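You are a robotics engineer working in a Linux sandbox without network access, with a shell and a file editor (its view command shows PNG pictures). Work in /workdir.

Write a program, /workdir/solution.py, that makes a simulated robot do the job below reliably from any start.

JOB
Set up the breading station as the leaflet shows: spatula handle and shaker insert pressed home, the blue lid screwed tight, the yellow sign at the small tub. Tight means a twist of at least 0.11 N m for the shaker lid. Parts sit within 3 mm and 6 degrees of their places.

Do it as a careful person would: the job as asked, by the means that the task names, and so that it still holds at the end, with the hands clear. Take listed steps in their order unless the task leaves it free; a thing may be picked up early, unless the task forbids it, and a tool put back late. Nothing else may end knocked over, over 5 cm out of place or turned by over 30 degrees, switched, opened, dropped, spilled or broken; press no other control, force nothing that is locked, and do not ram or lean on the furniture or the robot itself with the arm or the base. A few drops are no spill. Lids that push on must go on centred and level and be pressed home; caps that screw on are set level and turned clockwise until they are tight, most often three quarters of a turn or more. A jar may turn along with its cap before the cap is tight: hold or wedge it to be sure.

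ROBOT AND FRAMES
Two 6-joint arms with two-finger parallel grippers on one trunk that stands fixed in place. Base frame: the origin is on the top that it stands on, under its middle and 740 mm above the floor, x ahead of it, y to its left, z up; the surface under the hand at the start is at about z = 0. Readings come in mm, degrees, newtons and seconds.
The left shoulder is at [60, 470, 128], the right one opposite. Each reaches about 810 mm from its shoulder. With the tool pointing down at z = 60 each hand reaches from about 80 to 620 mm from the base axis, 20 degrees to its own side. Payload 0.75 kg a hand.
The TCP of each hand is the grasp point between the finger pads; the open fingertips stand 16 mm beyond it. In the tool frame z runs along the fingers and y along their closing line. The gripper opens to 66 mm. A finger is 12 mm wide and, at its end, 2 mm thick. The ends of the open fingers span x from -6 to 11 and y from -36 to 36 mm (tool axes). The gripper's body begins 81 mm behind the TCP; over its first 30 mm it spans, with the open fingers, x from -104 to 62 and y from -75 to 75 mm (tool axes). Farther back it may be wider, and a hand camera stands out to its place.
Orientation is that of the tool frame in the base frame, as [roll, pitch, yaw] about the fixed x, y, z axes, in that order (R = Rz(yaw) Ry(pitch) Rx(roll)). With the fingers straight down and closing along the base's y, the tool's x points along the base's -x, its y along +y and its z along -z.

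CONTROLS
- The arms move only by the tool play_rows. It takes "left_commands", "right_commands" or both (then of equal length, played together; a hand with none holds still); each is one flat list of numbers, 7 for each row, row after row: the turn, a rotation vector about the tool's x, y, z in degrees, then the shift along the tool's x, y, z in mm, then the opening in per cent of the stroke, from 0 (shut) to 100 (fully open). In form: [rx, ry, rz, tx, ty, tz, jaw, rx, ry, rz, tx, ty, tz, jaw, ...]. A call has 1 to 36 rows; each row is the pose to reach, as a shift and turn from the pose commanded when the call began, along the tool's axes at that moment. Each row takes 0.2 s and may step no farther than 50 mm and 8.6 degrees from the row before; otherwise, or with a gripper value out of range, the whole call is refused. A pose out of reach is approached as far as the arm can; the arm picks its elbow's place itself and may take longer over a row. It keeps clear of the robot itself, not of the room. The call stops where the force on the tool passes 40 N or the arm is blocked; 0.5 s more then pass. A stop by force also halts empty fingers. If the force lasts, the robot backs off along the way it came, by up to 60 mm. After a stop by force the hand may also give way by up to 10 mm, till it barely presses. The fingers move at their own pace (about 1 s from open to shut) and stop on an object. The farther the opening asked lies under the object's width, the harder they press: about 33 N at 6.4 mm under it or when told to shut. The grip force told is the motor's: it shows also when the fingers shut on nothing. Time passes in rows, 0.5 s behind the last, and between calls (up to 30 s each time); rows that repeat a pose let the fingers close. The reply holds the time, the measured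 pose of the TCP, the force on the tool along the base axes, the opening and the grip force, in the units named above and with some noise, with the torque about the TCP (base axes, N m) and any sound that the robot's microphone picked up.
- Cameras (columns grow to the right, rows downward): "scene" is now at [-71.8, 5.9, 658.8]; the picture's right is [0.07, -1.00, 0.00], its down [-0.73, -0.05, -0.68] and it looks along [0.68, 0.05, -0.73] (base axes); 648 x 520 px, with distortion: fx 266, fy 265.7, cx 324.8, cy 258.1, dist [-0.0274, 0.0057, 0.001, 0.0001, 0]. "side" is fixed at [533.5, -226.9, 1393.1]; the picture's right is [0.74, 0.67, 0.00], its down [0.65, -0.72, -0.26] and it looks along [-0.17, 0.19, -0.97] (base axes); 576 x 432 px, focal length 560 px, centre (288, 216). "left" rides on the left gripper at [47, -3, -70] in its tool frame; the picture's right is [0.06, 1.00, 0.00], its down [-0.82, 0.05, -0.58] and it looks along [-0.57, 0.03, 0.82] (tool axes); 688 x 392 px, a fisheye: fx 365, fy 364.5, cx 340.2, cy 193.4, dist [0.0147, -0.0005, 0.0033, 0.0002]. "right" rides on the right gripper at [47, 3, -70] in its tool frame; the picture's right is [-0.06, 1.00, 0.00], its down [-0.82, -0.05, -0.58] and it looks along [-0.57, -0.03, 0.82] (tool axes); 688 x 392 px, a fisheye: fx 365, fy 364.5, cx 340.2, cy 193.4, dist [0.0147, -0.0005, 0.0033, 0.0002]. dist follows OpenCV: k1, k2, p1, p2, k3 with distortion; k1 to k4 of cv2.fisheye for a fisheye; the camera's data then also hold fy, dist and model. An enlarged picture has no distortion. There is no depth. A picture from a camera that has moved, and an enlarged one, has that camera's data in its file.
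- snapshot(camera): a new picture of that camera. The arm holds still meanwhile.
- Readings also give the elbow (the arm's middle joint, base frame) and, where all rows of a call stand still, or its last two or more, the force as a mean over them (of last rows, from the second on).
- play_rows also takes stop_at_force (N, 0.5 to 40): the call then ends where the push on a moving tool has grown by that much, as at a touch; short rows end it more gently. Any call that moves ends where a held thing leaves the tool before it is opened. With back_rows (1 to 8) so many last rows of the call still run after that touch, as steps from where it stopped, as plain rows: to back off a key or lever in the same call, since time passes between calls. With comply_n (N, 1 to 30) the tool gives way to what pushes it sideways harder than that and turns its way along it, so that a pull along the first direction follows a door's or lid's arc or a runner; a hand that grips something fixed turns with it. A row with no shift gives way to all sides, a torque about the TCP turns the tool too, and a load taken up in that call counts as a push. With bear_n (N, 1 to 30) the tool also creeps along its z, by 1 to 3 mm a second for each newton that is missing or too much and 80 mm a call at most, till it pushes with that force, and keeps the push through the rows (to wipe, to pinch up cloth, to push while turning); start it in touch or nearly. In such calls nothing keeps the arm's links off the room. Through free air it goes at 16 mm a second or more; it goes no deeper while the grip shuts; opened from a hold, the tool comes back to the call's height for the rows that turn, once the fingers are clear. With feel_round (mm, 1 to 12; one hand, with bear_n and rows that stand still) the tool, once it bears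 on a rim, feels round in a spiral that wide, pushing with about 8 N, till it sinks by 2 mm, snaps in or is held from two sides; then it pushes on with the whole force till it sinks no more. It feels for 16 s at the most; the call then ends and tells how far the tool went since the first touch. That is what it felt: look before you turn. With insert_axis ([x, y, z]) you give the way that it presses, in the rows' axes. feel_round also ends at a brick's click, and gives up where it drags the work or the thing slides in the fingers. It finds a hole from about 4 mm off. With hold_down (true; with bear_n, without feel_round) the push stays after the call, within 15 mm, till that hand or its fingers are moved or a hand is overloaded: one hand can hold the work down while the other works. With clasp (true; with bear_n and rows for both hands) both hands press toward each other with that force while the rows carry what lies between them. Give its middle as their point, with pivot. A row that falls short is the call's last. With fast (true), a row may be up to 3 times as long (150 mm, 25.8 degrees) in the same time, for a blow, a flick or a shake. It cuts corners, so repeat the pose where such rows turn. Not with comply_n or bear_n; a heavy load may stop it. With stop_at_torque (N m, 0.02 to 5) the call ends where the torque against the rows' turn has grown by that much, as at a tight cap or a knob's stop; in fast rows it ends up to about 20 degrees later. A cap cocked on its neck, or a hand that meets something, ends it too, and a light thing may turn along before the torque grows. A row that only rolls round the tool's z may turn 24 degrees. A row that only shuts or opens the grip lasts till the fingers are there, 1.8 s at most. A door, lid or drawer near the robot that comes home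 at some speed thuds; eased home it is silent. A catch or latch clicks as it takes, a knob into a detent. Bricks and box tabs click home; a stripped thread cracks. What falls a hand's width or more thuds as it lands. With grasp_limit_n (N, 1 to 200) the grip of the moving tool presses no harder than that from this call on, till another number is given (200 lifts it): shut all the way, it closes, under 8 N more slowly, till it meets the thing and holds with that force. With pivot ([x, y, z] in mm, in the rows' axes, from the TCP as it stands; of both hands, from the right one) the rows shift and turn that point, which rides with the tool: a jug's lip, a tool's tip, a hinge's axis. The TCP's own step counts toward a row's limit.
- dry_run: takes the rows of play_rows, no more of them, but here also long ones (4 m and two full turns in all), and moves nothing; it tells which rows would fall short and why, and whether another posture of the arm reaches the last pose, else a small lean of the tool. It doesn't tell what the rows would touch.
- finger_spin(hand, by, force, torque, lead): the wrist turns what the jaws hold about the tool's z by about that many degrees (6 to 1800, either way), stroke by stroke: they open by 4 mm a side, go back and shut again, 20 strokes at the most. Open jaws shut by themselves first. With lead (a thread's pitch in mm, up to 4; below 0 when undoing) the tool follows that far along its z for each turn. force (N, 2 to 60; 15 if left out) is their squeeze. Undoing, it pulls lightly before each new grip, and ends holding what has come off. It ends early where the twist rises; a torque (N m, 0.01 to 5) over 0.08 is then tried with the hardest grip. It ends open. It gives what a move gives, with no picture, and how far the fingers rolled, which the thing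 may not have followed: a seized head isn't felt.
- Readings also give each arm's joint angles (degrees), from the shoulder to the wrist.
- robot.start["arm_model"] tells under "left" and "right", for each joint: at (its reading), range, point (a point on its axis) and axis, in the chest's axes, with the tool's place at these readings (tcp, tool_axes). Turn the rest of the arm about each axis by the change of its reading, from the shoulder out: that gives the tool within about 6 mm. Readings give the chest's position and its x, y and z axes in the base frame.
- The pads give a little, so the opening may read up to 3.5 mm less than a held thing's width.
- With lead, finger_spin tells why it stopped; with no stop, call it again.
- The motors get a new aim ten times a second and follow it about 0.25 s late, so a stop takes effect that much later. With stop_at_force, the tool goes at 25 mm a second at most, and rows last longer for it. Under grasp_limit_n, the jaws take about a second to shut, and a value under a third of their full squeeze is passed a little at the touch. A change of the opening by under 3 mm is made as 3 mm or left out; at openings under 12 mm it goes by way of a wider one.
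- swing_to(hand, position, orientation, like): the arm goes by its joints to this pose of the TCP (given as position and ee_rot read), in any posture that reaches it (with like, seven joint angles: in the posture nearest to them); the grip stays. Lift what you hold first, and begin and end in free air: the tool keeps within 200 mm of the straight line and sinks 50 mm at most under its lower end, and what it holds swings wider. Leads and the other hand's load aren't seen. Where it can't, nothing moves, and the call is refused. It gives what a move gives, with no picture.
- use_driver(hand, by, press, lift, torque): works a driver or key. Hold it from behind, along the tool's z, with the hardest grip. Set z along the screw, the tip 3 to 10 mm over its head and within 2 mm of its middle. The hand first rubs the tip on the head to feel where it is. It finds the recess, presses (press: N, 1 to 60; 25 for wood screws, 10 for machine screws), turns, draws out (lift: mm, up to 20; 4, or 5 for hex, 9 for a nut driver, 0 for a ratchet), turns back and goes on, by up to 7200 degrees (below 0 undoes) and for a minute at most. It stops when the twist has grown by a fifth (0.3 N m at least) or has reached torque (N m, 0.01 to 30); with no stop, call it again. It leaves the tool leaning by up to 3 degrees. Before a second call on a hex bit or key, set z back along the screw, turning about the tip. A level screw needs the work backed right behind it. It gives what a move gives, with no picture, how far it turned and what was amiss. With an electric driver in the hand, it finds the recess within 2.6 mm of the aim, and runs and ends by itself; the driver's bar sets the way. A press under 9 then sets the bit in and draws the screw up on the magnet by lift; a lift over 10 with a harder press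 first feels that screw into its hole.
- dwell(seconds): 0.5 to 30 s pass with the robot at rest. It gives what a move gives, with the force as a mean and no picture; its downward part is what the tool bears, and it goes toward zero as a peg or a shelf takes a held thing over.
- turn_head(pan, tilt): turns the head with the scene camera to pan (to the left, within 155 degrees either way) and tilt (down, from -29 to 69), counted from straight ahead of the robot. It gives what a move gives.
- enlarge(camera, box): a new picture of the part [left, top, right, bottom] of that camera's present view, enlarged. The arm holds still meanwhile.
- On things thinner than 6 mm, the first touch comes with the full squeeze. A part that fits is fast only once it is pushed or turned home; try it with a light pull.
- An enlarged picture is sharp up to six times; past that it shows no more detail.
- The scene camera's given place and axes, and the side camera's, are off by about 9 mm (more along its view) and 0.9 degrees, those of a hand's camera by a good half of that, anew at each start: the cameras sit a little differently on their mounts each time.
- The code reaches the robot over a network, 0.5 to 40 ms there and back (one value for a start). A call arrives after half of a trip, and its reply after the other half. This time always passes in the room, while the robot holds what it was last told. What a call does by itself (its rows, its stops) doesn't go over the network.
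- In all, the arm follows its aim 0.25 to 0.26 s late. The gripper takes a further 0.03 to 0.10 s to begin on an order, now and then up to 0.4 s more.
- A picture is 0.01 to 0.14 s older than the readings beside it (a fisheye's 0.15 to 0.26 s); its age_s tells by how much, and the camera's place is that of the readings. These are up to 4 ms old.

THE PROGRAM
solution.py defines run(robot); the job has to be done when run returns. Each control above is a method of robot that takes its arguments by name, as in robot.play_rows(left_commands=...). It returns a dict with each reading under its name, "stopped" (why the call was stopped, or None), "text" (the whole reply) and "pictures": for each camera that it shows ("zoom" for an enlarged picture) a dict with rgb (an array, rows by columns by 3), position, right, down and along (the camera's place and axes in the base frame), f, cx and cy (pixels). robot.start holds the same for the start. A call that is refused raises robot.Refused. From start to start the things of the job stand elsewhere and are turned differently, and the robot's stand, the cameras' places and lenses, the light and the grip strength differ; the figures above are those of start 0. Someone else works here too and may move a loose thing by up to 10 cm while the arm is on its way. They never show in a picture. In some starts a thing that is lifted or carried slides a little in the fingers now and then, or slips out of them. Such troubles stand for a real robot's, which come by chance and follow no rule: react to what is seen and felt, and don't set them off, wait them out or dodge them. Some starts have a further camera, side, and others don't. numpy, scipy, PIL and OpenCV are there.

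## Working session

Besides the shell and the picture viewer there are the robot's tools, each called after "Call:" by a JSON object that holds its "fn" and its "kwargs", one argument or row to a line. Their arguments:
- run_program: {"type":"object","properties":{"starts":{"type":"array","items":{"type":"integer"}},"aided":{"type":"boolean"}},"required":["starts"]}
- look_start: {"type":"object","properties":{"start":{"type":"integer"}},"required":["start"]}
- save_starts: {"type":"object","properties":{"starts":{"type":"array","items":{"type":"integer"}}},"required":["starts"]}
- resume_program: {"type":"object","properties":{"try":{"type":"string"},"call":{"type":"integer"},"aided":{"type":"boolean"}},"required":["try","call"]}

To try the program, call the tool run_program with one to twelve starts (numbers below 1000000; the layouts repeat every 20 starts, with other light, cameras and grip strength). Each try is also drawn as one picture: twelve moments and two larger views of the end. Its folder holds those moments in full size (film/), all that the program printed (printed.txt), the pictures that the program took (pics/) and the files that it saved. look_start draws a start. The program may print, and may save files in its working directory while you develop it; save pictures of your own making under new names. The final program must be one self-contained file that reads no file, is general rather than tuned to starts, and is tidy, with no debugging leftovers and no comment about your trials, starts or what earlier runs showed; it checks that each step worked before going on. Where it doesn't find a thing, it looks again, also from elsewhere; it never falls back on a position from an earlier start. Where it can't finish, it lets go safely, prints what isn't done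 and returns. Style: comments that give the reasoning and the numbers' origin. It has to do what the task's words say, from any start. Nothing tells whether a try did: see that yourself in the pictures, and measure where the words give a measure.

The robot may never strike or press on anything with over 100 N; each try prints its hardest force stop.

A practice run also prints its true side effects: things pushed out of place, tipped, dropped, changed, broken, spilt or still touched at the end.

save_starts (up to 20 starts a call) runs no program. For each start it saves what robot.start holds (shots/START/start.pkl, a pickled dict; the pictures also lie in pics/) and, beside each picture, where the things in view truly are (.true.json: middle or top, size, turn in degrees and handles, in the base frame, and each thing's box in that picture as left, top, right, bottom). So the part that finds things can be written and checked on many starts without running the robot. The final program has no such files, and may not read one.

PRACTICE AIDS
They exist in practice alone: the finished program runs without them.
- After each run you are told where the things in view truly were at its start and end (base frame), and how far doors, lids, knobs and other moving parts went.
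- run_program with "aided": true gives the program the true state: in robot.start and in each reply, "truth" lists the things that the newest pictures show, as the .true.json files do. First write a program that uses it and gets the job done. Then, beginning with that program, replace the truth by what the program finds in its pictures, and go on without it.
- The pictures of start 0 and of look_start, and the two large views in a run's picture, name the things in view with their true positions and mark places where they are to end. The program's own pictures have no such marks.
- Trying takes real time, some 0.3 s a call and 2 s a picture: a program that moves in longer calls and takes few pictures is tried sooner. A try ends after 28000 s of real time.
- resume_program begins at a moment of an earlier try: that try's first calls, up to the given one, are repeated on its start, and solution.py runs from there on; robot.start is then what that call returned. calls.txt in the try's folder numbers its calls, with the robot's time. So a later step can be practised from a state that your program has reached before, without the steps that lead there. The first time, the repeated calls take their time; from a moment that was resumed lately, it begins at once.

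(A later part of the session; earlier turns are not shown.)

View /workdir/m0.png

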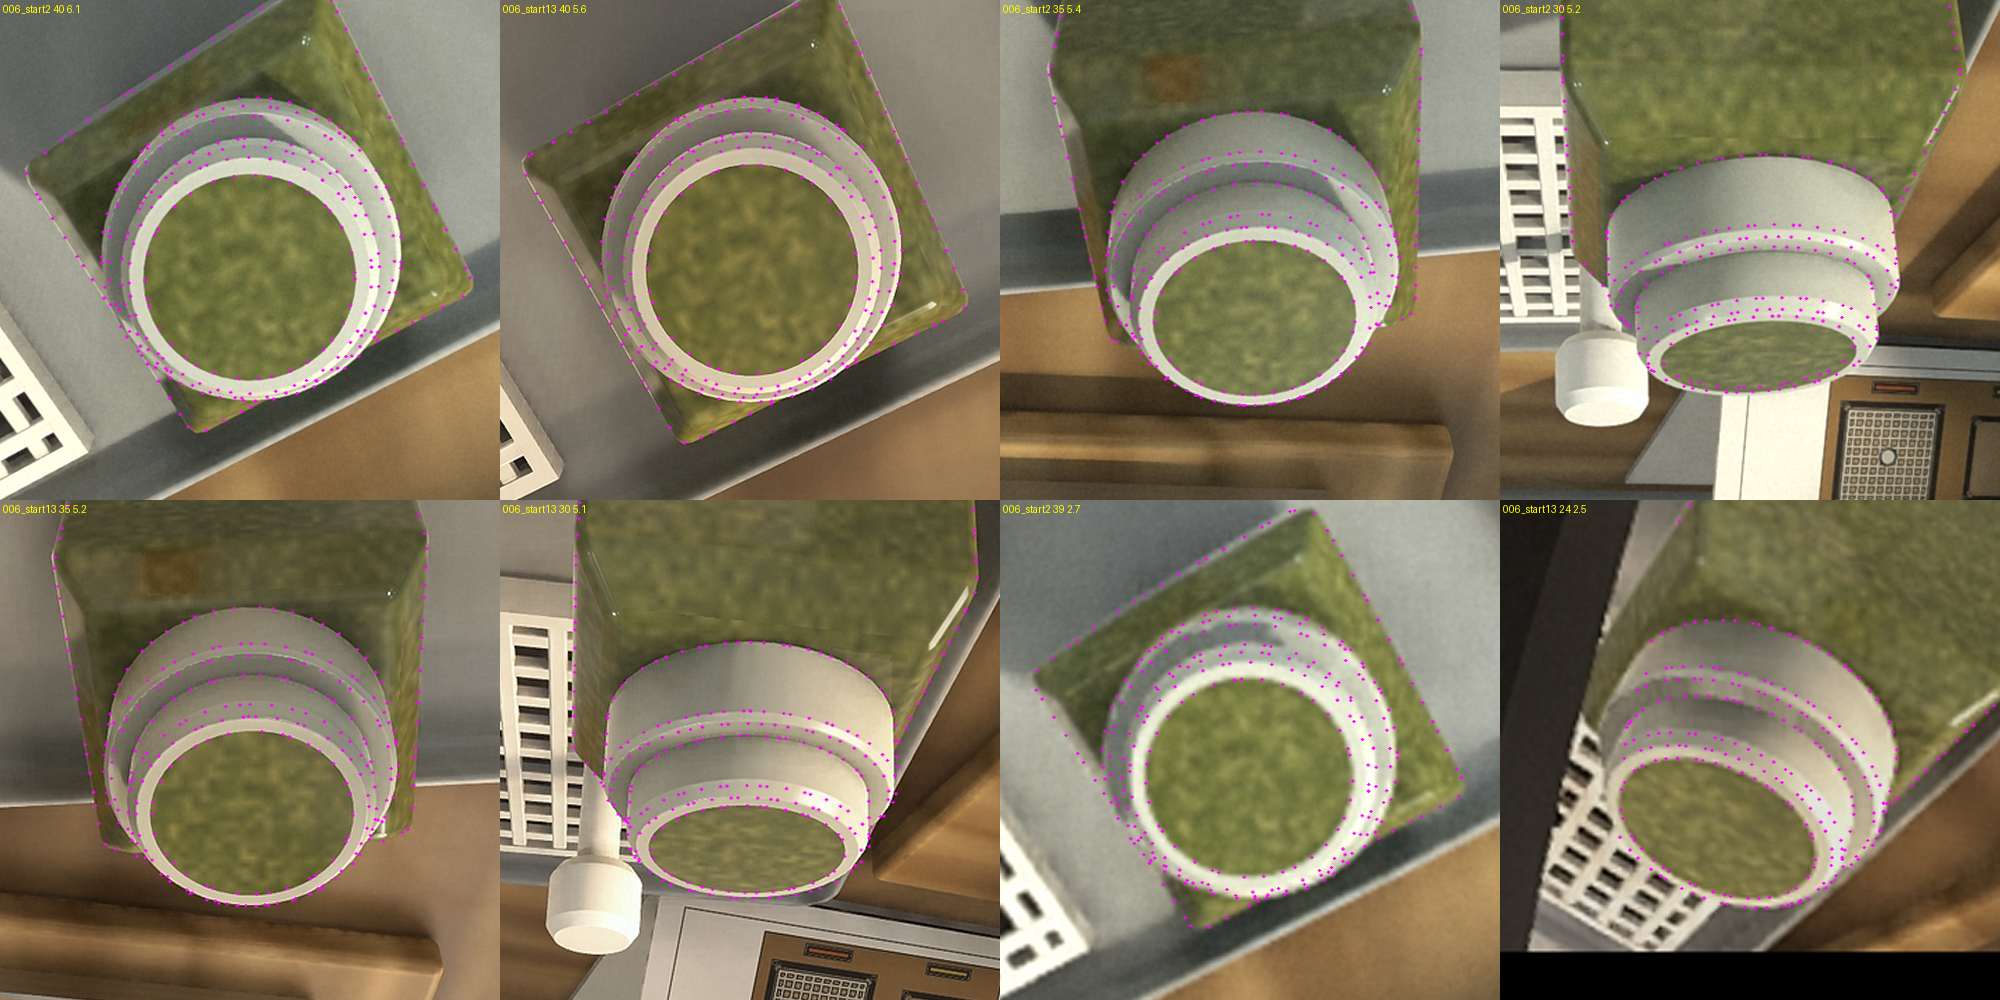

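```bash
cd /workdir; ls -la . src dev runs | head -120
```

```text
.:
total 7172
drwxr-xr-x  8 agent agent    4096 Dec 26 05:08 .
drwxr-xr-x 22 root  root     4096 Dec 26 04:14 ..
drwxr-xr-x  2 agent agent    4096 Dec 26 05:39 dev
-rw-r--r--  1 agent agent 2420210 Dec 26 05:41 m0.png
-rw-r--r--  1 agent agent 1127455 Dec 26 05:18 m1.png
-rw-r--r--  1 agent agent 1102516 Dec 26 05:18 m2.png
-rw-r--r--  1 agent agent 1618473 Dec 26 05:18 m3.png
-rw-r--r--  1 agent agent 1013869 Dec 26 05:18 m4.png
drwxr-xr-x  2 agent agent    4096 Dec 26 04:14 pics
drwxr-xr-x 24 agent agent    4096 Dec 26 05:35 runs
drwxr-xr-x 22 agent agent    4096 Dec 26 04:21 shots
-rw-r--r--  1 agent agent    9413 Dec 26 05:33 solution.py
drwxr-xr-x  2 agent agent    4096 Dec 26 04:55 src
drwxr-xr-x  3 agent agent    4096 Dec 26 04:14 start0

dev:
total 331528
drwxr-xr-x 2 agent agent     4096 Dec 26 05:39 .
drwxr-xr-x 8 agent agent     4096 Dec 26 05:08 ..
-rw-r--r-- 1 agent agent     3509 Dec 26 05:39 ba.py
-rw-r--r-- 1 agent agent     1019 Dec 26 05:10 ba_init.py
-rw-r--r-- 1 agent agent      950 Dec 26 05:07 ba_show.py
-rw-r--r-- 1 agent agent    13517 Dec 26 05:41 bodies.pkl
-rw-r--r-- 1 agent agent     3076 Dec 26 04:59 bundle.py
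-rw-r--r-- 1 agent agent     4140 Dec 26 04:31 collect.py
-rw-r--r-- 1 agent agent     6457 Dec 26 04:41 collect2.py
-rw-r--r-- 1 agent agent     2679 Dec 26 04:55 collect3.py
-rw-r--r-- 1 agent agent     4254 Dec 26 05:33 collect4.py
-rw-r--r-- 1 agent agent     1308 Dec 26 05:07 crop.py
-rw-r--r-- 1 agent agent     2699 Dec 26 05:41 dim.json
-rw-r--r-- 1 agent agent   548913 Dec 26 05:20 err.pkl
-rw-r--r-- 1 agent agent     1011 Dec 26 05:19 err1.py
-rw-r--r-- 1 agent agent      521 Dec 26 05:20 err2.py
-rw-r--r-- 1 agent agent     2744 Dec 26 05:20 err3.py
-rw-r--r-- 1 agent agent     1024 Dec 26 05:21 err4.py
-rw-r--r-- 1 agent agent      912 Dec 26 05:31 err5.py
-rw-r--r-- 1 agent agent     4021 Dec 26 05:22 fing.py
-rw-r--r-- 1 agent agent   525539 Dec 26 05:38 lag.pkl
-rw-r--r-- 1 agent agent     5303 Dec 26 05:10 models_p.py
-rw-r--r-- 1 agent agent      747 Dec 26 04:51 mos.py
-rw-r--r-- 1 agent agent      693 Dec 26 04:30 t1.py
-rw-r--r-- 1 agent agent      445 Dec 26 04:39 t2.py
-rw-r--r-- 1 agent agent     2546 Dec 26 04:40 t3.py
-rw-r--r-- 1 agent agent      982 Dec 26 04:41 t4.py
-rw-r--r-- 1 agent agent      552 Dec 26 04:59 t5.py
-rw-r--r-- 1 agent agent     1258 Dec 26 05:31 t6.py
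-rw-r--r-- 1 agent agent      907 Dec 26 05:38 t7.py
-rw-r--r-- 1 agent agent     2064 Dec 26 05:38 t8.py
-rw-r--r-- 1 agent agent 43175388 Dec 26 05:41 v_005_start0.pkl
-rw-r--r-- 1 agent agent 43174936 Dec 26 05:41 v_005_start12.pkl
-rw-r--r-- 1 agent agent 43175297 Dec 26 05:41 v_005_start17.pkl
-rw-r--r-- 1 agent agent 43175229 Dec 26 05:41 v_005_start9.pkl
-rw-r--r-- 1 agent agent 82774636 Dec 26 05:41 v_006_start13.pkl
-rw-r--r-- 1 agent agent 82774302 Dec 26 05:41 v_006_start2.pkl

runs:
total 96
drwxr-xr-x 24 agent agent 4096 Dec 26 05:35 .
drwxr-xr-x  8 agent agent 4096 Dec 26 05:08 ..
drwxr-xr-x  3 agent agent 4096 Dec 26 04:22 002_start1
drwxr-xr-x  4 agent agent 4096 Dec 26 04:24 003_start9
drwxr-xr-x  4 agent agent 4096 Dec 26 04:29 004_start0
drwxr-xr-x  4 agent agent 4096 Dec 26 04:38 005_start0
drwxr-xr-x  4 agent agent 4096 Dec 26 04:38 005_start12
drwxr-xr-x  4 agent agent 4096 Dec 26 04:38 005_start17
drwxr-xr-x  4 agent agent 4096 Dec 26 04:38 005_start9
drwxr-xr-x  4 agent agent 4096 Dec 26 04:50 006_start13
drwxr-xr-x  4 agent agent 4096 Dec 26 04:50 006_start2
drwxr-xr-x  4 agent agent 4096 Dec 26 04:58 007_start5
drwxr-xr-x  4 agent agent 4096 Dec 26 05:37 008_start0
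drwxr-xr-x  4 agent agent 4096 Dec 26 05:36 008_start1
drwxr-xr-x  4 agent agent 4096 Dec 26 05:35 008_start11
drwxr-xr-x  4 agent agent 4096 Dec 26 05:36 008_start12
drwxr-xr-x  4 agent agent 4096 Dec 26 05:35 008_start15
drwxr-xr-x  4 agent agent 4096 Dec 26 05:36 008_start17
drwxr-xr-x  4 agent agent 4096 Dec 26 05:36 008_start18
drwxr-xr-x  4 agent agent 4096 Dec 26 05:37 008_start2
drwxr-xr-x  4 agent agent 4096 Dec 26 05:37 008_start3
drwxr-xr-x  4 agent agent 4096 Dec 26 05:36 008_start4
drwxr-xr-x  4 agent agent 4096 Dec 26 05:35 008_start7
drwxr-xr-x  4 agent agent 4096 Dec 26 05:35 008_start9

src:
total 36
drwxr-xr-x 2 agent agent  4096 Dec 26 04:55 .
drwxr-xr-x 8 agent agent  4096 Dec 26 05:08 ..
-rw-r--r-- 1 agent agent  5159 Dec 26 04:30 a_geom.py
-rw-r--r-- 1 agent agent  3372 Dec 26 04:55 b_shapes.py
-rw-r--r-- 1 agent agent 15686 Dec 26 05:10 d_vision.py
```

```bash
cd /workdir; cat src/a_geom.py src/b_shapes.py src/d_vision.py
```

```text
import cv2
import numpy as np
from scipy.spatial.transform import Rotation

X, Y, Z = np.eye(3)


# ---------------------------------------------------------------------------------------------
# Poses are 4 x 4 matrices in mm; angles are in degrees.
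# ---------------------------------------------------------------------------------------------

def unit(v):
    v = np.asarray(v, float)
    return v / np.maximum(np.linalg.norm(v, axis=-1, keepdims=True), 1e-12)


def turn(vector):
    """Rotation matrix of a rotation vector in degrees."""
    return cv2.Rodrigues(np.radians(np.asarray(vector, float)))[0]


def turn_of(matrix):
    return Rotation.from_matrix(matrix[:3, :3]).as_rotvec(degrees=True)


def pose(position=(0, 0, 0), rotation=(0, 0, 0)):
    out = np.eye(4)
    rotation = np.asarray(rotation, float)
    out[:3, :3] = rotation if rotation.ndim == 2 else turn(rotation)
    out[:3, 3] = position
    return out


def flat_pose(x, y, z, yaw):
    return pose((x, y, z), Z * yaw)


def inverse(frame):
    return pose(-frame[:3, :3].T @ frame[:3, 3], frame[:3, :3].T)


def apply(frame, points):
    return np.asarray(points, float) @ frame[:3, :3].T + frame[:3, 3]


def shifted(frame, shift):
    return pose(frame[:3, 3] + shift, frame[:3, :3])


def yaw_of(frame):
    return np.degrees(np.arctan2(frame[1, 0], frame[0, 0]))


def tilt_of(frame):
    return np.degrees(np.arccos(np.clip(frame[2, 2], -1, 1)))


def wrap(angle, period=360.0):
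    return (np.asarray(angle) + period / 2) % period - period / 2


def difference(a, b):
    """Shift and turn (base axes) that take pose a to pose b."""
    return np.r_[b[:3, 3] - a[:3, 3], turn_of(b[:3, :3] @ a[:3, :3].T)]


def moved(frame, step):
    """The pose shifted by step[:3] and turned about its own origin by step[3:] (base axes)."""
    return pose(frame[:3, 3] + step[:3], turn(step[3:]) @ frame[:3, :3])


def between(a, b, share):
    return moved(a, difference(a, b) * share)


def tool_down(position, yaw=0.0, lean=0.0):
    """Fingers down, the camera side facing away from the heading yaw; lean tips the fingers toward it."""
    return pose(position, turn(Z * yaw) @ turn(Y * (180.0 - lean)))


class Kinematics:
    """One arm as six joints: heading, shoulder, elbow, forearm roll, wrist pitch, wrist roll."""

    def __init__(self, model, chest):
        real = [0, 1, 3, 4, 5, 6]  # the third entry of the readings is a placeholder
        points = np.array(model["point"], float)
        self.sign = np.where([1, 0, 0, 1, 0, 1], np.sign(model["axis"][0][2]), 1.0)
        self.limits = np.sort(np.array(model["range"], float)[real] * self.sign[:, None], axis=1)
        self.shoulder = points[1] + chest
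        upper = points[3] - points[1]
        self.upper = np.linalg.norm(upper)
        self.crook = np.degrees(np.arccos(upper[2] / self.upper))
        heading = turn(Z * model["at"][0] * self.sign[0]) @ X
        self.crook = np.copysign(self.crook, upper @ heading) - model["at"][1]
        self.fore = np.linalg.norm(points[5] - points[3])
        self.hand = np.linalg.norm(np.array(model["tcp"]) - points[5])

    def chain(self, q):
        """Tool pose, and a point on each joint's axis with that axis."""
        heading = turn(Z * q[0])
        elbow = self.shoulder + heading @ turn(Y * (q[1] + self.crook)) @ Z * self.upper
        fore = heading @ turn(Y * (q[1] + q[2] - 90))
        wrist = elbow + fore[:, 0] * self.fore
        rolled = fore @ turn(X * q[3])
        hand = rolled @ turn(Y * q[4]) @ turn(X * q[5])
        tool = pose(wrist + hand[:, 0] * self.hand, np.c_[-hand[:, 2], hand[:, 1], hand[:, 0]])
        points = np.array([self.shoulder, self.shoulder, elbow, wrist, wrist, wrist])
        axes = np.array([Z, heading[:, 1], heading[:, 1], fore[:, 0], rolled[:, 1], hand[:, 0]])
        return tool, points, axes

    def tool(self, q):
        return self.chain(q)[0]

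    def jacobian(self, q):
        """Tool shift (mm) and turn (degrees) for one degree of each joint."""
        tool, points, axes = self.chain(q)
        return np.r_[np.radians(np.cross(axes, tool[:3, 3] - points)).T, axes.T]

    def joints(self, tool):
        """Joint angles with the elbow up and the wrist bent forward, or None beyond the arm's length."""
        wrist = tool[:3, 3] - tool[:3, 2] * self.hand - self.shoulder
        span = np.linalg.norm(wrist)
        if not 50 < span < self.upper + self.fore:
            return None
        at_shoulder = np.arccos((self.upper ** 2 + span ** 2 - self.fore ** 2) / (2 * self.upper * span))
        at_elbow = np.arccos((self.upper ** 2 + self.fore ** 2 - span ** 2) / (2 * self.upper * self.fore))
        q0 = np.degrees(np.arctan2(wrist[1], wrist[0]))
        q1 = np.degrees(np.arccos(wrist[2] / span) - at_shoulder) - self.crook
        q2 = 180 - np.degrees(at_elbow) + self.crook
        m = (turn(Z * q0) @ turn(Y * (q1 + q2 - 90))).T @ np.c_[tool[:3, 2], tool[:3, 1], -tool[:3, 0]]
        wrist_angles = [np.arctan2(m[1, 0], -m[2, 0]), np.arccos(np.clip(m[0, 0], -1, 1)),
                        np.arctan2(m[0, 1], m[0, 2])]
        return np.r_[q0, q1, q2, np.degrees(wrist_angles)]


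# ---------------------------------------------------------------------------------------------
# Shapes: faces (to tell what hides what) and edges (to lay over the pictures).
# ---------------------------------------------------------------------------------------------

def rect(width, depth, z, x=0.0, y=0.0, corner=0.0):
    """A level rectangle's outline, counter-clockwise; corner rounds it."""
    signs = np.array([[1, 1], [-1, 1], [-1, -1], [1, -1]])
    arcs = np.radians(np.arange(4)[:, None] * 90 + (np.linspace(0, 90, 5) if corner else np.zeros(1)))
    flat = signs[:, None] * [width / 2 - corner, depth / 2 - corner] + corner * np.stack([np.cos(arcs), np.sin(arcs)], -1)
    flat = flat.reshape(-1, 2) + [x, y]
    return np.c_[flat, np.full(len(flat), z)]


def circle(radius, z, x=0.0, y=0.0, sides=40):
    angle = np.arange(sides) * 2 * np.pi / sides
    return np.c_[x + radius * np.cos(angle), y + radius * np.sin(angle), np.full(sides, z)]


class Shape:
    """Skins stretched over outlines. Each edge knows its two faces' normals and two weights: how far
    to trust it as an outline against what lies behind, and as a crease between two faces in view."""

    def __init__(self):
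        self.faces = np.zeros((0, 4, 3))
        self.edges = np.zeros((0, 2, 3))
        self.normals = np.zeros((0, 2, 3))
        self.trust = np.zeros((0, 2))

    def skin(self, rings, trust=None, sides=None, solid=True):
        """rings run up the outside, over the top and down the inside; trust has a pair for each ring,
        sides one for each band between two rings."""
        rings = np.array(rings, float)
        count = rings.shape[1]
        trust = [(0, 0)] * len(rings) if trust is None else trust
        sides = [(0, 0)] * (len(rings) - 1) if sides is None else sides
        ahead = np.roll(rings, -1, axis=1)
        quads = np.stack([rings[:-1], ahead[:-1], ahead[1:], rings[1:]], axis=2)
        normal = unit(np.cross(quads[:, :, 2] - quads[:, :, 0], quads[:, :, 3] - quads[:, :, 1]))
        capped = np.concatenate([np.tile(-Z, (1, count, 1)), normal, np.tile(Z, (1, count, 1))])
        for k, pair in enumerate(trust):
            self.lines(rings[k], ahead[k], capped[k], capped[k + 1], pair)
        for k, pair in enumerate(sides):
            self.lines(rings[k], rings[k + 1], np.roll(normal[k], 1, axis=0), normal[k], pair)
        if solid:
            caps = [np.stack([np.tile(r.mean(0), (count // 2, 1)), r[::2], r[1::2], np.roll(r, -2, axis=0)[::2]], 1)
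                    for r in (rings[0][::-1], rings[-1])]
            self.faces = np.concatenate([self.faces, quads.reshape(-1, 4, 3)] + caps)
        return self

    def lines(self, starts, ends, first, second, pair):
        if max(pair) > 0:
            self.edges = np.concatenate([self.edges, np.stack([starts, ends], 1)])
            both = np.stack([np.broadcast_to(n, np.shape(starts)) for n in (first, second)], 1)
            self.normals = np.concatenate([self.normals, both])
            self.trust = np.concatenate([self.trust, np.tile(pair, (len(starts), 1))])
        return self

    def box(self, low, high):
        size, middle = np.subtract(high, low), np.add(high, low) / 2
        return self.skin([rect(*size[:2], z, *middle[:2]) for z in (low[2], high[2])])


SHARP, FAINT, OUTLINE, UNSEEN = (1.0, 1.0), (1.0, 0.4), (1.0, 0.0), (0.0, 0.0)


# ---------------------------------------------------------------------------------------------
# Vision: a shape's edges are laid over a picture and moved till they lie on the picture's edges.
# ---------------------------------------------------------------------------------------------

class Picture:
    BINS = 8  # directions in which edges are told apart

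    def __init__(self, data):
        self.stated = pose(data["position"], Rotation.from_matrix(np.c_[data["right"], data["down"], data["along"]]).as_matrix())
        self.focal = np.array([data["f"], data.get("fy", data["f"])])
        self.centre = np.array([data["cx"], data["cy"]]) - 0.5  # array indices count from a pixel's middle
        self.model, self.dist = data.get("model"), data.get("dist")
        self.size = np.array(data["rgb"].shape[1::-1])
        # Logarithms make an edge equally strong in light and in shade; the offset keeps the grain of dark parts down.
        red, green, blue = cv2.split(np.log(cv2.GaussianBlur(data["rgb"].astype(np.float32), (0, 0), 0.9) + 25))
        self.colour = cv2.merge([(red + green + blue) / 3, 1.2 * (red - green), 1.2 * ((red + green) / 2 - blue)])
        self.slopes = [cv2.Sobel(self.colour, cv2.CV_32F, *order, scale=0.125) for order in ((1, 0), (0, 1))]
        self.grain = max(float(np.median(np.linalg.norm(self.slopes[0][::3, ::3], axis=2))), 0.002)
        self.maps = {}

    def project(self, points):
        """Pixels of points given in the camera's axes."""
        x, y, z = points[..., 0], points[..., 1], points[..., 2]
        if self.model == "fisheye":
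            radius = np.sqrt(x * x + y * y) + 1e-9
            angle = np.arctan2(radius, z)
            square = np.minimum(angle * angle, 2.0)
            k = [float(v) for v in self.dist]
            scale = angle * (1 + square * (k[0] + square * (k[1] + square * (k[2] + square * k[3])))) / radius
            x, y = x * scale, y * scale
        else:
            z = np.maximum(z, 1.0)
            x, y = x / z, y / z
            if self.model == "radial":
                k1, k2, p1, p2 = (float(v) for v in self.dist[:4])
                square = x * x + y * y
                scale = 1 + square * (k1 + square * k2)
                x, y = (x * scale + 2 * p1 * x * y + p2 * (square + 2 * x * x),
                        y * scale + 2 * p2 * x * y + p1 * (square + 2 * y * y))
        return np.stack([x * float(self.focal[0]) + float(self.centre[0]), y * float(self.focal[1]) + float(self.centre[1])], -1)

    def inside(self, pixels, margin=3):
        return ((pixels >= margin) & (pixels <= self.size - 1 - margin)).all(-1)

    def likeness(self, strength):
        """0 to 1: how far a colour slope stands out of the grain."""
        return strength ** 2 / (strength ** 2 + (3 * self.grain + 0.004) ** 2)

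    def edge_map(self, cell):
        """For each direction, how much of an edge lies within about one cell (a power of two, in pixels)."""
        if cell not in self.maps:
            if cell == 1:
                dx, dy = self.slopes
                xx, xy, yy = (cv2.transform(a * b, np.ones((1, 3), np.float32)) for a, b in ((dx, dx), (dx, dy), (dy, dy)))
                layers = []
                for k in range(self.BINS):
                    angle = 2 * np.pi * k / self.BINS
                    lead = (xx - yy) * float(np.cos(angle)) + xy * float(2 * np.sin(angle))
                    aligned = np.maximum(lead, 0) / (xx + yy + 1e-9)
                    layers.append((self.likeness(np.sqrt(xx + yy)) * aligned ** 3 * 255).astype(np.uint8))
                peaks = np.array(layers)
            else:
                self.edge_map(cell // 2)
                finer = self.maps[cell // 2][0]
                finer = np.pad(finer, ((0, 0), (0, finer.shape[1] % 2), (0, finer.shape[2] % 2)))
                peaks = np.maximum(np.maximum(finer[:, ::2, ::2], finer[:, 1::2, ::2]),
                                   np.maximum(finer[:, ::2, 1::2], finer[:, 1::2, 1::2]))
            soft = np.array([cv2.GaussianBlur(layer, (3, 3), 0.7) for layer in peaks])
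            # The border stands for all that lies outside the picture: neither for nor against a match.
            self.maps[cell] = peaks, np.pad(soft, ((0, 0), (1, 1), (1, 1)), constant_values=int(soft.mean()) + 25)
        return self.maps[cell][1]

    def sample(self, image, pixels):
        pixels = pixels.astype(np.float32)
        return cv2.remap(image, pixels[..., 0], pixels[..., 1], cv2.INTER_LINEAR, borderMode=cv2.BORDER_REPLICATE)

    def nearest_edges(self, pixels, normals, reach):
        """For each pixel, the offset along its normal of the best edge within reach, and that edge's likeness."""
        steps = np.arange(-np.ceil(reach) - 1, np.ceil(reach) + 1.1, 0.5)
        line = pixels[:, None] + steps[:, None] * normals[:, None]
        along = normals[:, None, ::-1] * [1, -1]
        dx, dy = (sum(self.sample(slope, line + k * along) for k in (-2, 0, 2)) / 3 for slope in self.slopes)
        across = np.linalg.norm(dx * normals[:, None, :1] + dy * normals[:, None, 1:], axis=2)
        sideways = np.linalg.norm(dx * along[..., :1] + dy * along[..., 1:], axis=2)
        middle, before, after = across[:, 1:-1], across[:, :-2], across[:, 2:]
        peak = (middle >= before) & (middle > after) & (sideways[:, 1:-1] < 0.7 * middle)
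        merit = peak * self.likeness(middle) * middle ** 0.4 * np.exp(-(steps[1:-1] / reach) ** 2 * 1.5)
        rows, best = np.arange(len(pixels)), merit.argmax(1)
        a, b, c = before[rows, best], middle[rows, best], after[rows, best]
        offsets = steps[1:-1][best] + 0.25 * np.clip((c - a) / np.maximum(2 * b - a - c, 1e-9), -1, 1)
        return offsets, peak[rows, best] * self.likeness(b)


def hidden(points, faces):
    """Which points (camera axes) lie behind one of the faces."""
    rays = unit(points).astype(np.float32)
    normal = unit(np.cross(faces[:, 2] - faces[:, 0], faces[:, 3] - faces[:, 1]))
    height = np.einsum("ij,ij->i", normal, faces[:, 0])
    # Only faces turned to the camera and near the points' line of sight can matter.
    sight = unit(rays.mean(0))
    middles = unit(faces.mean(1))
    spans = np.arccos(np.clip(np.einsum("ijk,ik->ij", unit(faces), middles).min(1), -1, 1))
    near = np.arccos(np.clip(middles @ sight, -1, 1)) < spans + np.arccos(np.clip((rays @ sight).min(), -1, 1))
    keep = near & (height < 0)
    faces, normal, height = faces[keep], normal[keep].astype(np.float32), height[keep].astype(np.float32)
    # The point is brought 0.8 mm nearer, so that the faces it lies on do not hide it.
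    behind = (points - 0.8 * rays).astype(np.float32) @ normal.T < height
    for k in range(4):
        behind &= rays @ np.cross(faces[:, k], faces[:, (k + 1) % 4]).T.astype(np.float32) <= 0
    return behind.any(1)


class Outline:
    """Points on those edges of a shape that a camera sees; poses are the shape's in the camera's axes."""

    def __init__(self, picture, shape, place, screens, count=260, margin=3):
        self.picture = picture
        ends = apply(place, shape.edges)
        facing = np.einsum("ijk,ik->ij", shape.normals @ place[:3, :3].T, unit(ends.mean(1))) < 0
        trust = np.where(facing.all(1), shape.trust[:, 1], shape.trust[:, 0]) * facing.any(1)
        # Candidates lie evenly along the edges, about a millimetre apart; they are thinned out in the picture.
        length = np.linalg.norm(ends[:, 1] - ends[:, 0], axis=1) * (trust > 0)
        run = np.cumsum(length)
        marks = (np.arange(1200) + 0.5) * run[-1] / 1200
        edge = np.minimum(np.searchsorted(run, marks), len(run) - 1)
        share = 1 - (run[edge] - marks) / np.maximum(length[edge], 1e-9)
        way = shape.edges[edge, 1] - shape.edges[edge, 0]
        self.points, self.ways, self.trust = shape.edges[edge, 0] + way * share[:, None], unit(way), trust[edge]
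        self.edge, self.share = edge, share
        local = apply(place, self.points)
        pixels = picture.project(local)
        extent = np.linalg.norm(picture.project(apply(place, self.points + self.ways * 0.1)) - pixels, axis=1) * run[-1] / 120
        extent *= picture.inside(pixels, margin) & (local[:, 2] > 15)
        self.keep(self.spread(extent, 2 * count))
        self.whole = self.trust.sum()
        if len(self.points):
            faces = np.concatenate([apply(place, shape.faces), screens])
            self.keep(np.flatnonzero(~hidden(apply(place, self.points), faces)))
        self.keep(self.spread(np.full(len(self.points), 3.0), count))

    @staticmethod
    def spread(extent, count):
        """Indices of at most count points, at least 3 pixels apart."""
        run = np.cumsum(extent)
        if not len(run) or run[-1] < 3:
            return np.zeros(0, int)
        return np.unique(np.searchsorted(run, np.arange(1.5, run[-1], max(3.0, run[-1] / count))))

    def keep(self, index):
        for name in ("points", "ways", "trust", "edge", "share"):
            setattr(self, name, getattr(self, name)[index])

    def lay(self, place):
        """Pixels, their normals, and how far each moves along its normal per mm and degree of the shape."""
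        local = apply(place, self.points)
        pixels = self.picture.project(local)
        slope = np.stack([self.picture.project(local + axis * 0.01) - pixels for axis in np.eye(3)], -1) * 100
        way = unit(np.einsum("ijk,ik->ij", slope, self.ways @ place[:3, :3].T))
        normals = way[:, ::-1] * [1, -1]
        pull = np.einsum("ij,ijk->ik", normals, slope)
        return pixels, normals, np.c_[pull, np.radians(np.cross(local - place[:3, 3], pull))]

    def weigh(self, place, covariance):
        """Points that alone fix some way of moving, like those on a slot's short ends, count for more."""
        moves = self.lay(place)[2] @ root_of(covariance)
        leverage = np.einsum("ij,ji->i", moves, np.linalg.solve((moves.T * self.trust) @ moves / len(moves) + np.eye(6), moves.T))
        self.worth = self.trust * np.clip((leverage + 0.01) / (np.median(leverage) + 0.01), 0.5, 5.0) ** 0.8
        self.worth /= self.worth.sum()

    def scores(self, place, steps, cell):
        """How well the outline lies on the picture's edges after each of many steps."""
        layers = self.picture.edge_map(cell)
        _, rows, columns = layers.shape
        both = (np.r_[self.points, self.points + self.ways] @ place[:3, :3].T).astype(np.float32)
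        count, out = len(self.points), []
        for part in np.array_split(steps, len(steps) // 400 + 1):
            turns = Rotation.from_rotvec(part[:, 3:], degrees=True).as_matrix().astype(np.float32)
            pixels = self.picture.project(both @ turns.transpose(0, 2, 1) + (place[:3, 3] + part[:, None, :3]).astype(np.float32))
            way, pixels = pixels[:, count:] - pixels[:, :count], (pixels[:, :count] + 0.5) / cell + 1
            layer = np.rint(np.arctan2(way[..., 0], -way[..., 1]) * (Picture.BINS / np.pi)).astype(np.int32) % Picture.BINS
            column = np.clip(pixels[..., 0], 0, columns - 1).astype(np.int32)
            row = np.clip(pixels[..., 1], 0, rows - 1).astype(np.int32)
            out.append(layers.take((layer * rows + row) * columns + column) @ self.worth.astype(np.float32))
        return np.concatenate(out) / 255


def root_of(covariance):
    values, vectors = np.linalg.eigh(covariance)
    return vectors * np.sqrt(np.maximum(values, 1e-10))


def search(picture, shape, place, covariance, screens, effort=6000, keep=6):
    """Steps from the expected pose at which the shape may lie, best first, each with its score.
    The ways in which the pose is uncertain are tried from coarse to fine."""
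    outline = Outline(picture, shape, place, screens, count=160, margin=-20)
    if len(outline.points) < 12:
        return []
    outline.weigh(place, covariance)
    root = root_of(covariance)
    moves = outline.lay(place)[2] @ root
    _, spread, axes = np.linalg.svd(moves / np.sqrt(len(moves)), full_matrices=False)
    spread = np.maximum(spread, 1e-3)  # pixels per standard deviation
    root = root @ axes.T
    cell = 1
    while cell < 16 and np.prod(np.maximum(5 * spread / cell, 1)) > effort:
        cell *= 2
    random = np.random.default_rng(0)
    count = int(np.clip(1.5 * np.prod(np.maximum(5 * spread / cell, 1)), 150, 5 * effort))
    tries = random.uniform(-1, 1, (count, 6)) * np.where(spread > cell / 4, 3.0, 0.0)
    tries[0] = 0

    def best(tries, cell, number):
        score = outline.scores(place, tries @ root.T, cell) - 0.004 * (tries ** 2).sum(1)
        order, chosen = np.argsort(-score)[:600], []
        while len(order) and len(chosen) < number:
            chosen.append(order[0])
            order = order[np.linalg.norm((tries[order] - tries[order[0]]) * spread, axis=1) > cell + 0.5]
        return tries[chosen], score[chosen]

    tries, score = best(tries, cell, 30)
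    for cell in [c for c in (16, 8, 4, 2, 1) if c <= cell] + [1]:
        jitter = random.normal(size=(len(tries), 50, 6)) * np.minimum(0.6 * cell / spread, 0.8)
        jitter[:, 0] = 0
        tries, score = best((tries[:, None] + jitter).reshape(-1, 6), cell, 10 + cell)
    return [(root @ t, s) for t, s in zip(tries[:keep], score[:keep]) if s > score[0] - 0.12]


class Match:
    """A shape drawn onto a picture's edges from a first guess (Gauss-Newton, held by the prior)."""

    def __init__(self, picture, shape, place, covariance, screens, step):
        prior = np.linalg.inv(covariance + 1e-8 * np.eye(6))
        self.step, self.quality, self.merit, self.count = step, 0.0, -1.0, 0
        for reaches in ((4.0, 3.0), (2.5, 2.0, 2.0)):
            outline = Outline(picture, shape, moved(place, self.step), screens)
            if len(outline.points) < 12:
                return
            for reach in reaches:
                pixels, normals, moves = outline.lay(moved(place, self.step))
                offsets, likeness = picture.nearest_edges(pixels, normals, reach)
                # An edge is good to 0.4 pixel, the shapes to 0.15 mm; neighbours err alike, so all count as 40 at most.
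                scatter = np.hypot(0.4, 0.15 * np.linalg.norm(moves[:, :3], axis=1))
                change = np.zeros(6)
                for _ in range(4):
                    agree = 1 / (1 + ((offsets - moves @ change) / np.maximum(scatter, reach / 3)) ** 2) ** 2
                    weight = outline.trust * likeness * agree / scatter ** 2 * min(0.4, 40 / len(moves))
                    self.information = (moves.T * weight) @ moves
                    pull = (moves.T * weight) @ offsets
                    change = np.linalg.solve(self.information + prior, pull - prior @ self.step)
                self.evidence = pull + self.information @ self.step
                self.step = self.step + change
        self.outline, self.offsets, self.weight = outline, offsets - moves @ change, weight
        fits = likeness * np.exp(-0.5 * (self.offsets / (scatter + 0.5)) ** 2)
        self.count = len(moves)
        outline.weigh(place, covariance)
        self.quality = float(fits @ outline.worth)
        self.surprise = float(self.step @ prior @ self.step)
        self.merit = self.quality - 0.004 * self.surprise


def match(picture, shape, place, covariance, screens, effort=6000):
    """The best match of a shape near its expected pose, or None if too little of it is in view."""
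    found = [Match(picture, shape, place, covariance, screens, step)
             for step, _ in search(picture, shape, place, covariance, screens, effort)]
    best = max(found, key=lambda m: m.merit, default=None)
    return best if best is not None and best.merit > -1 else None
```

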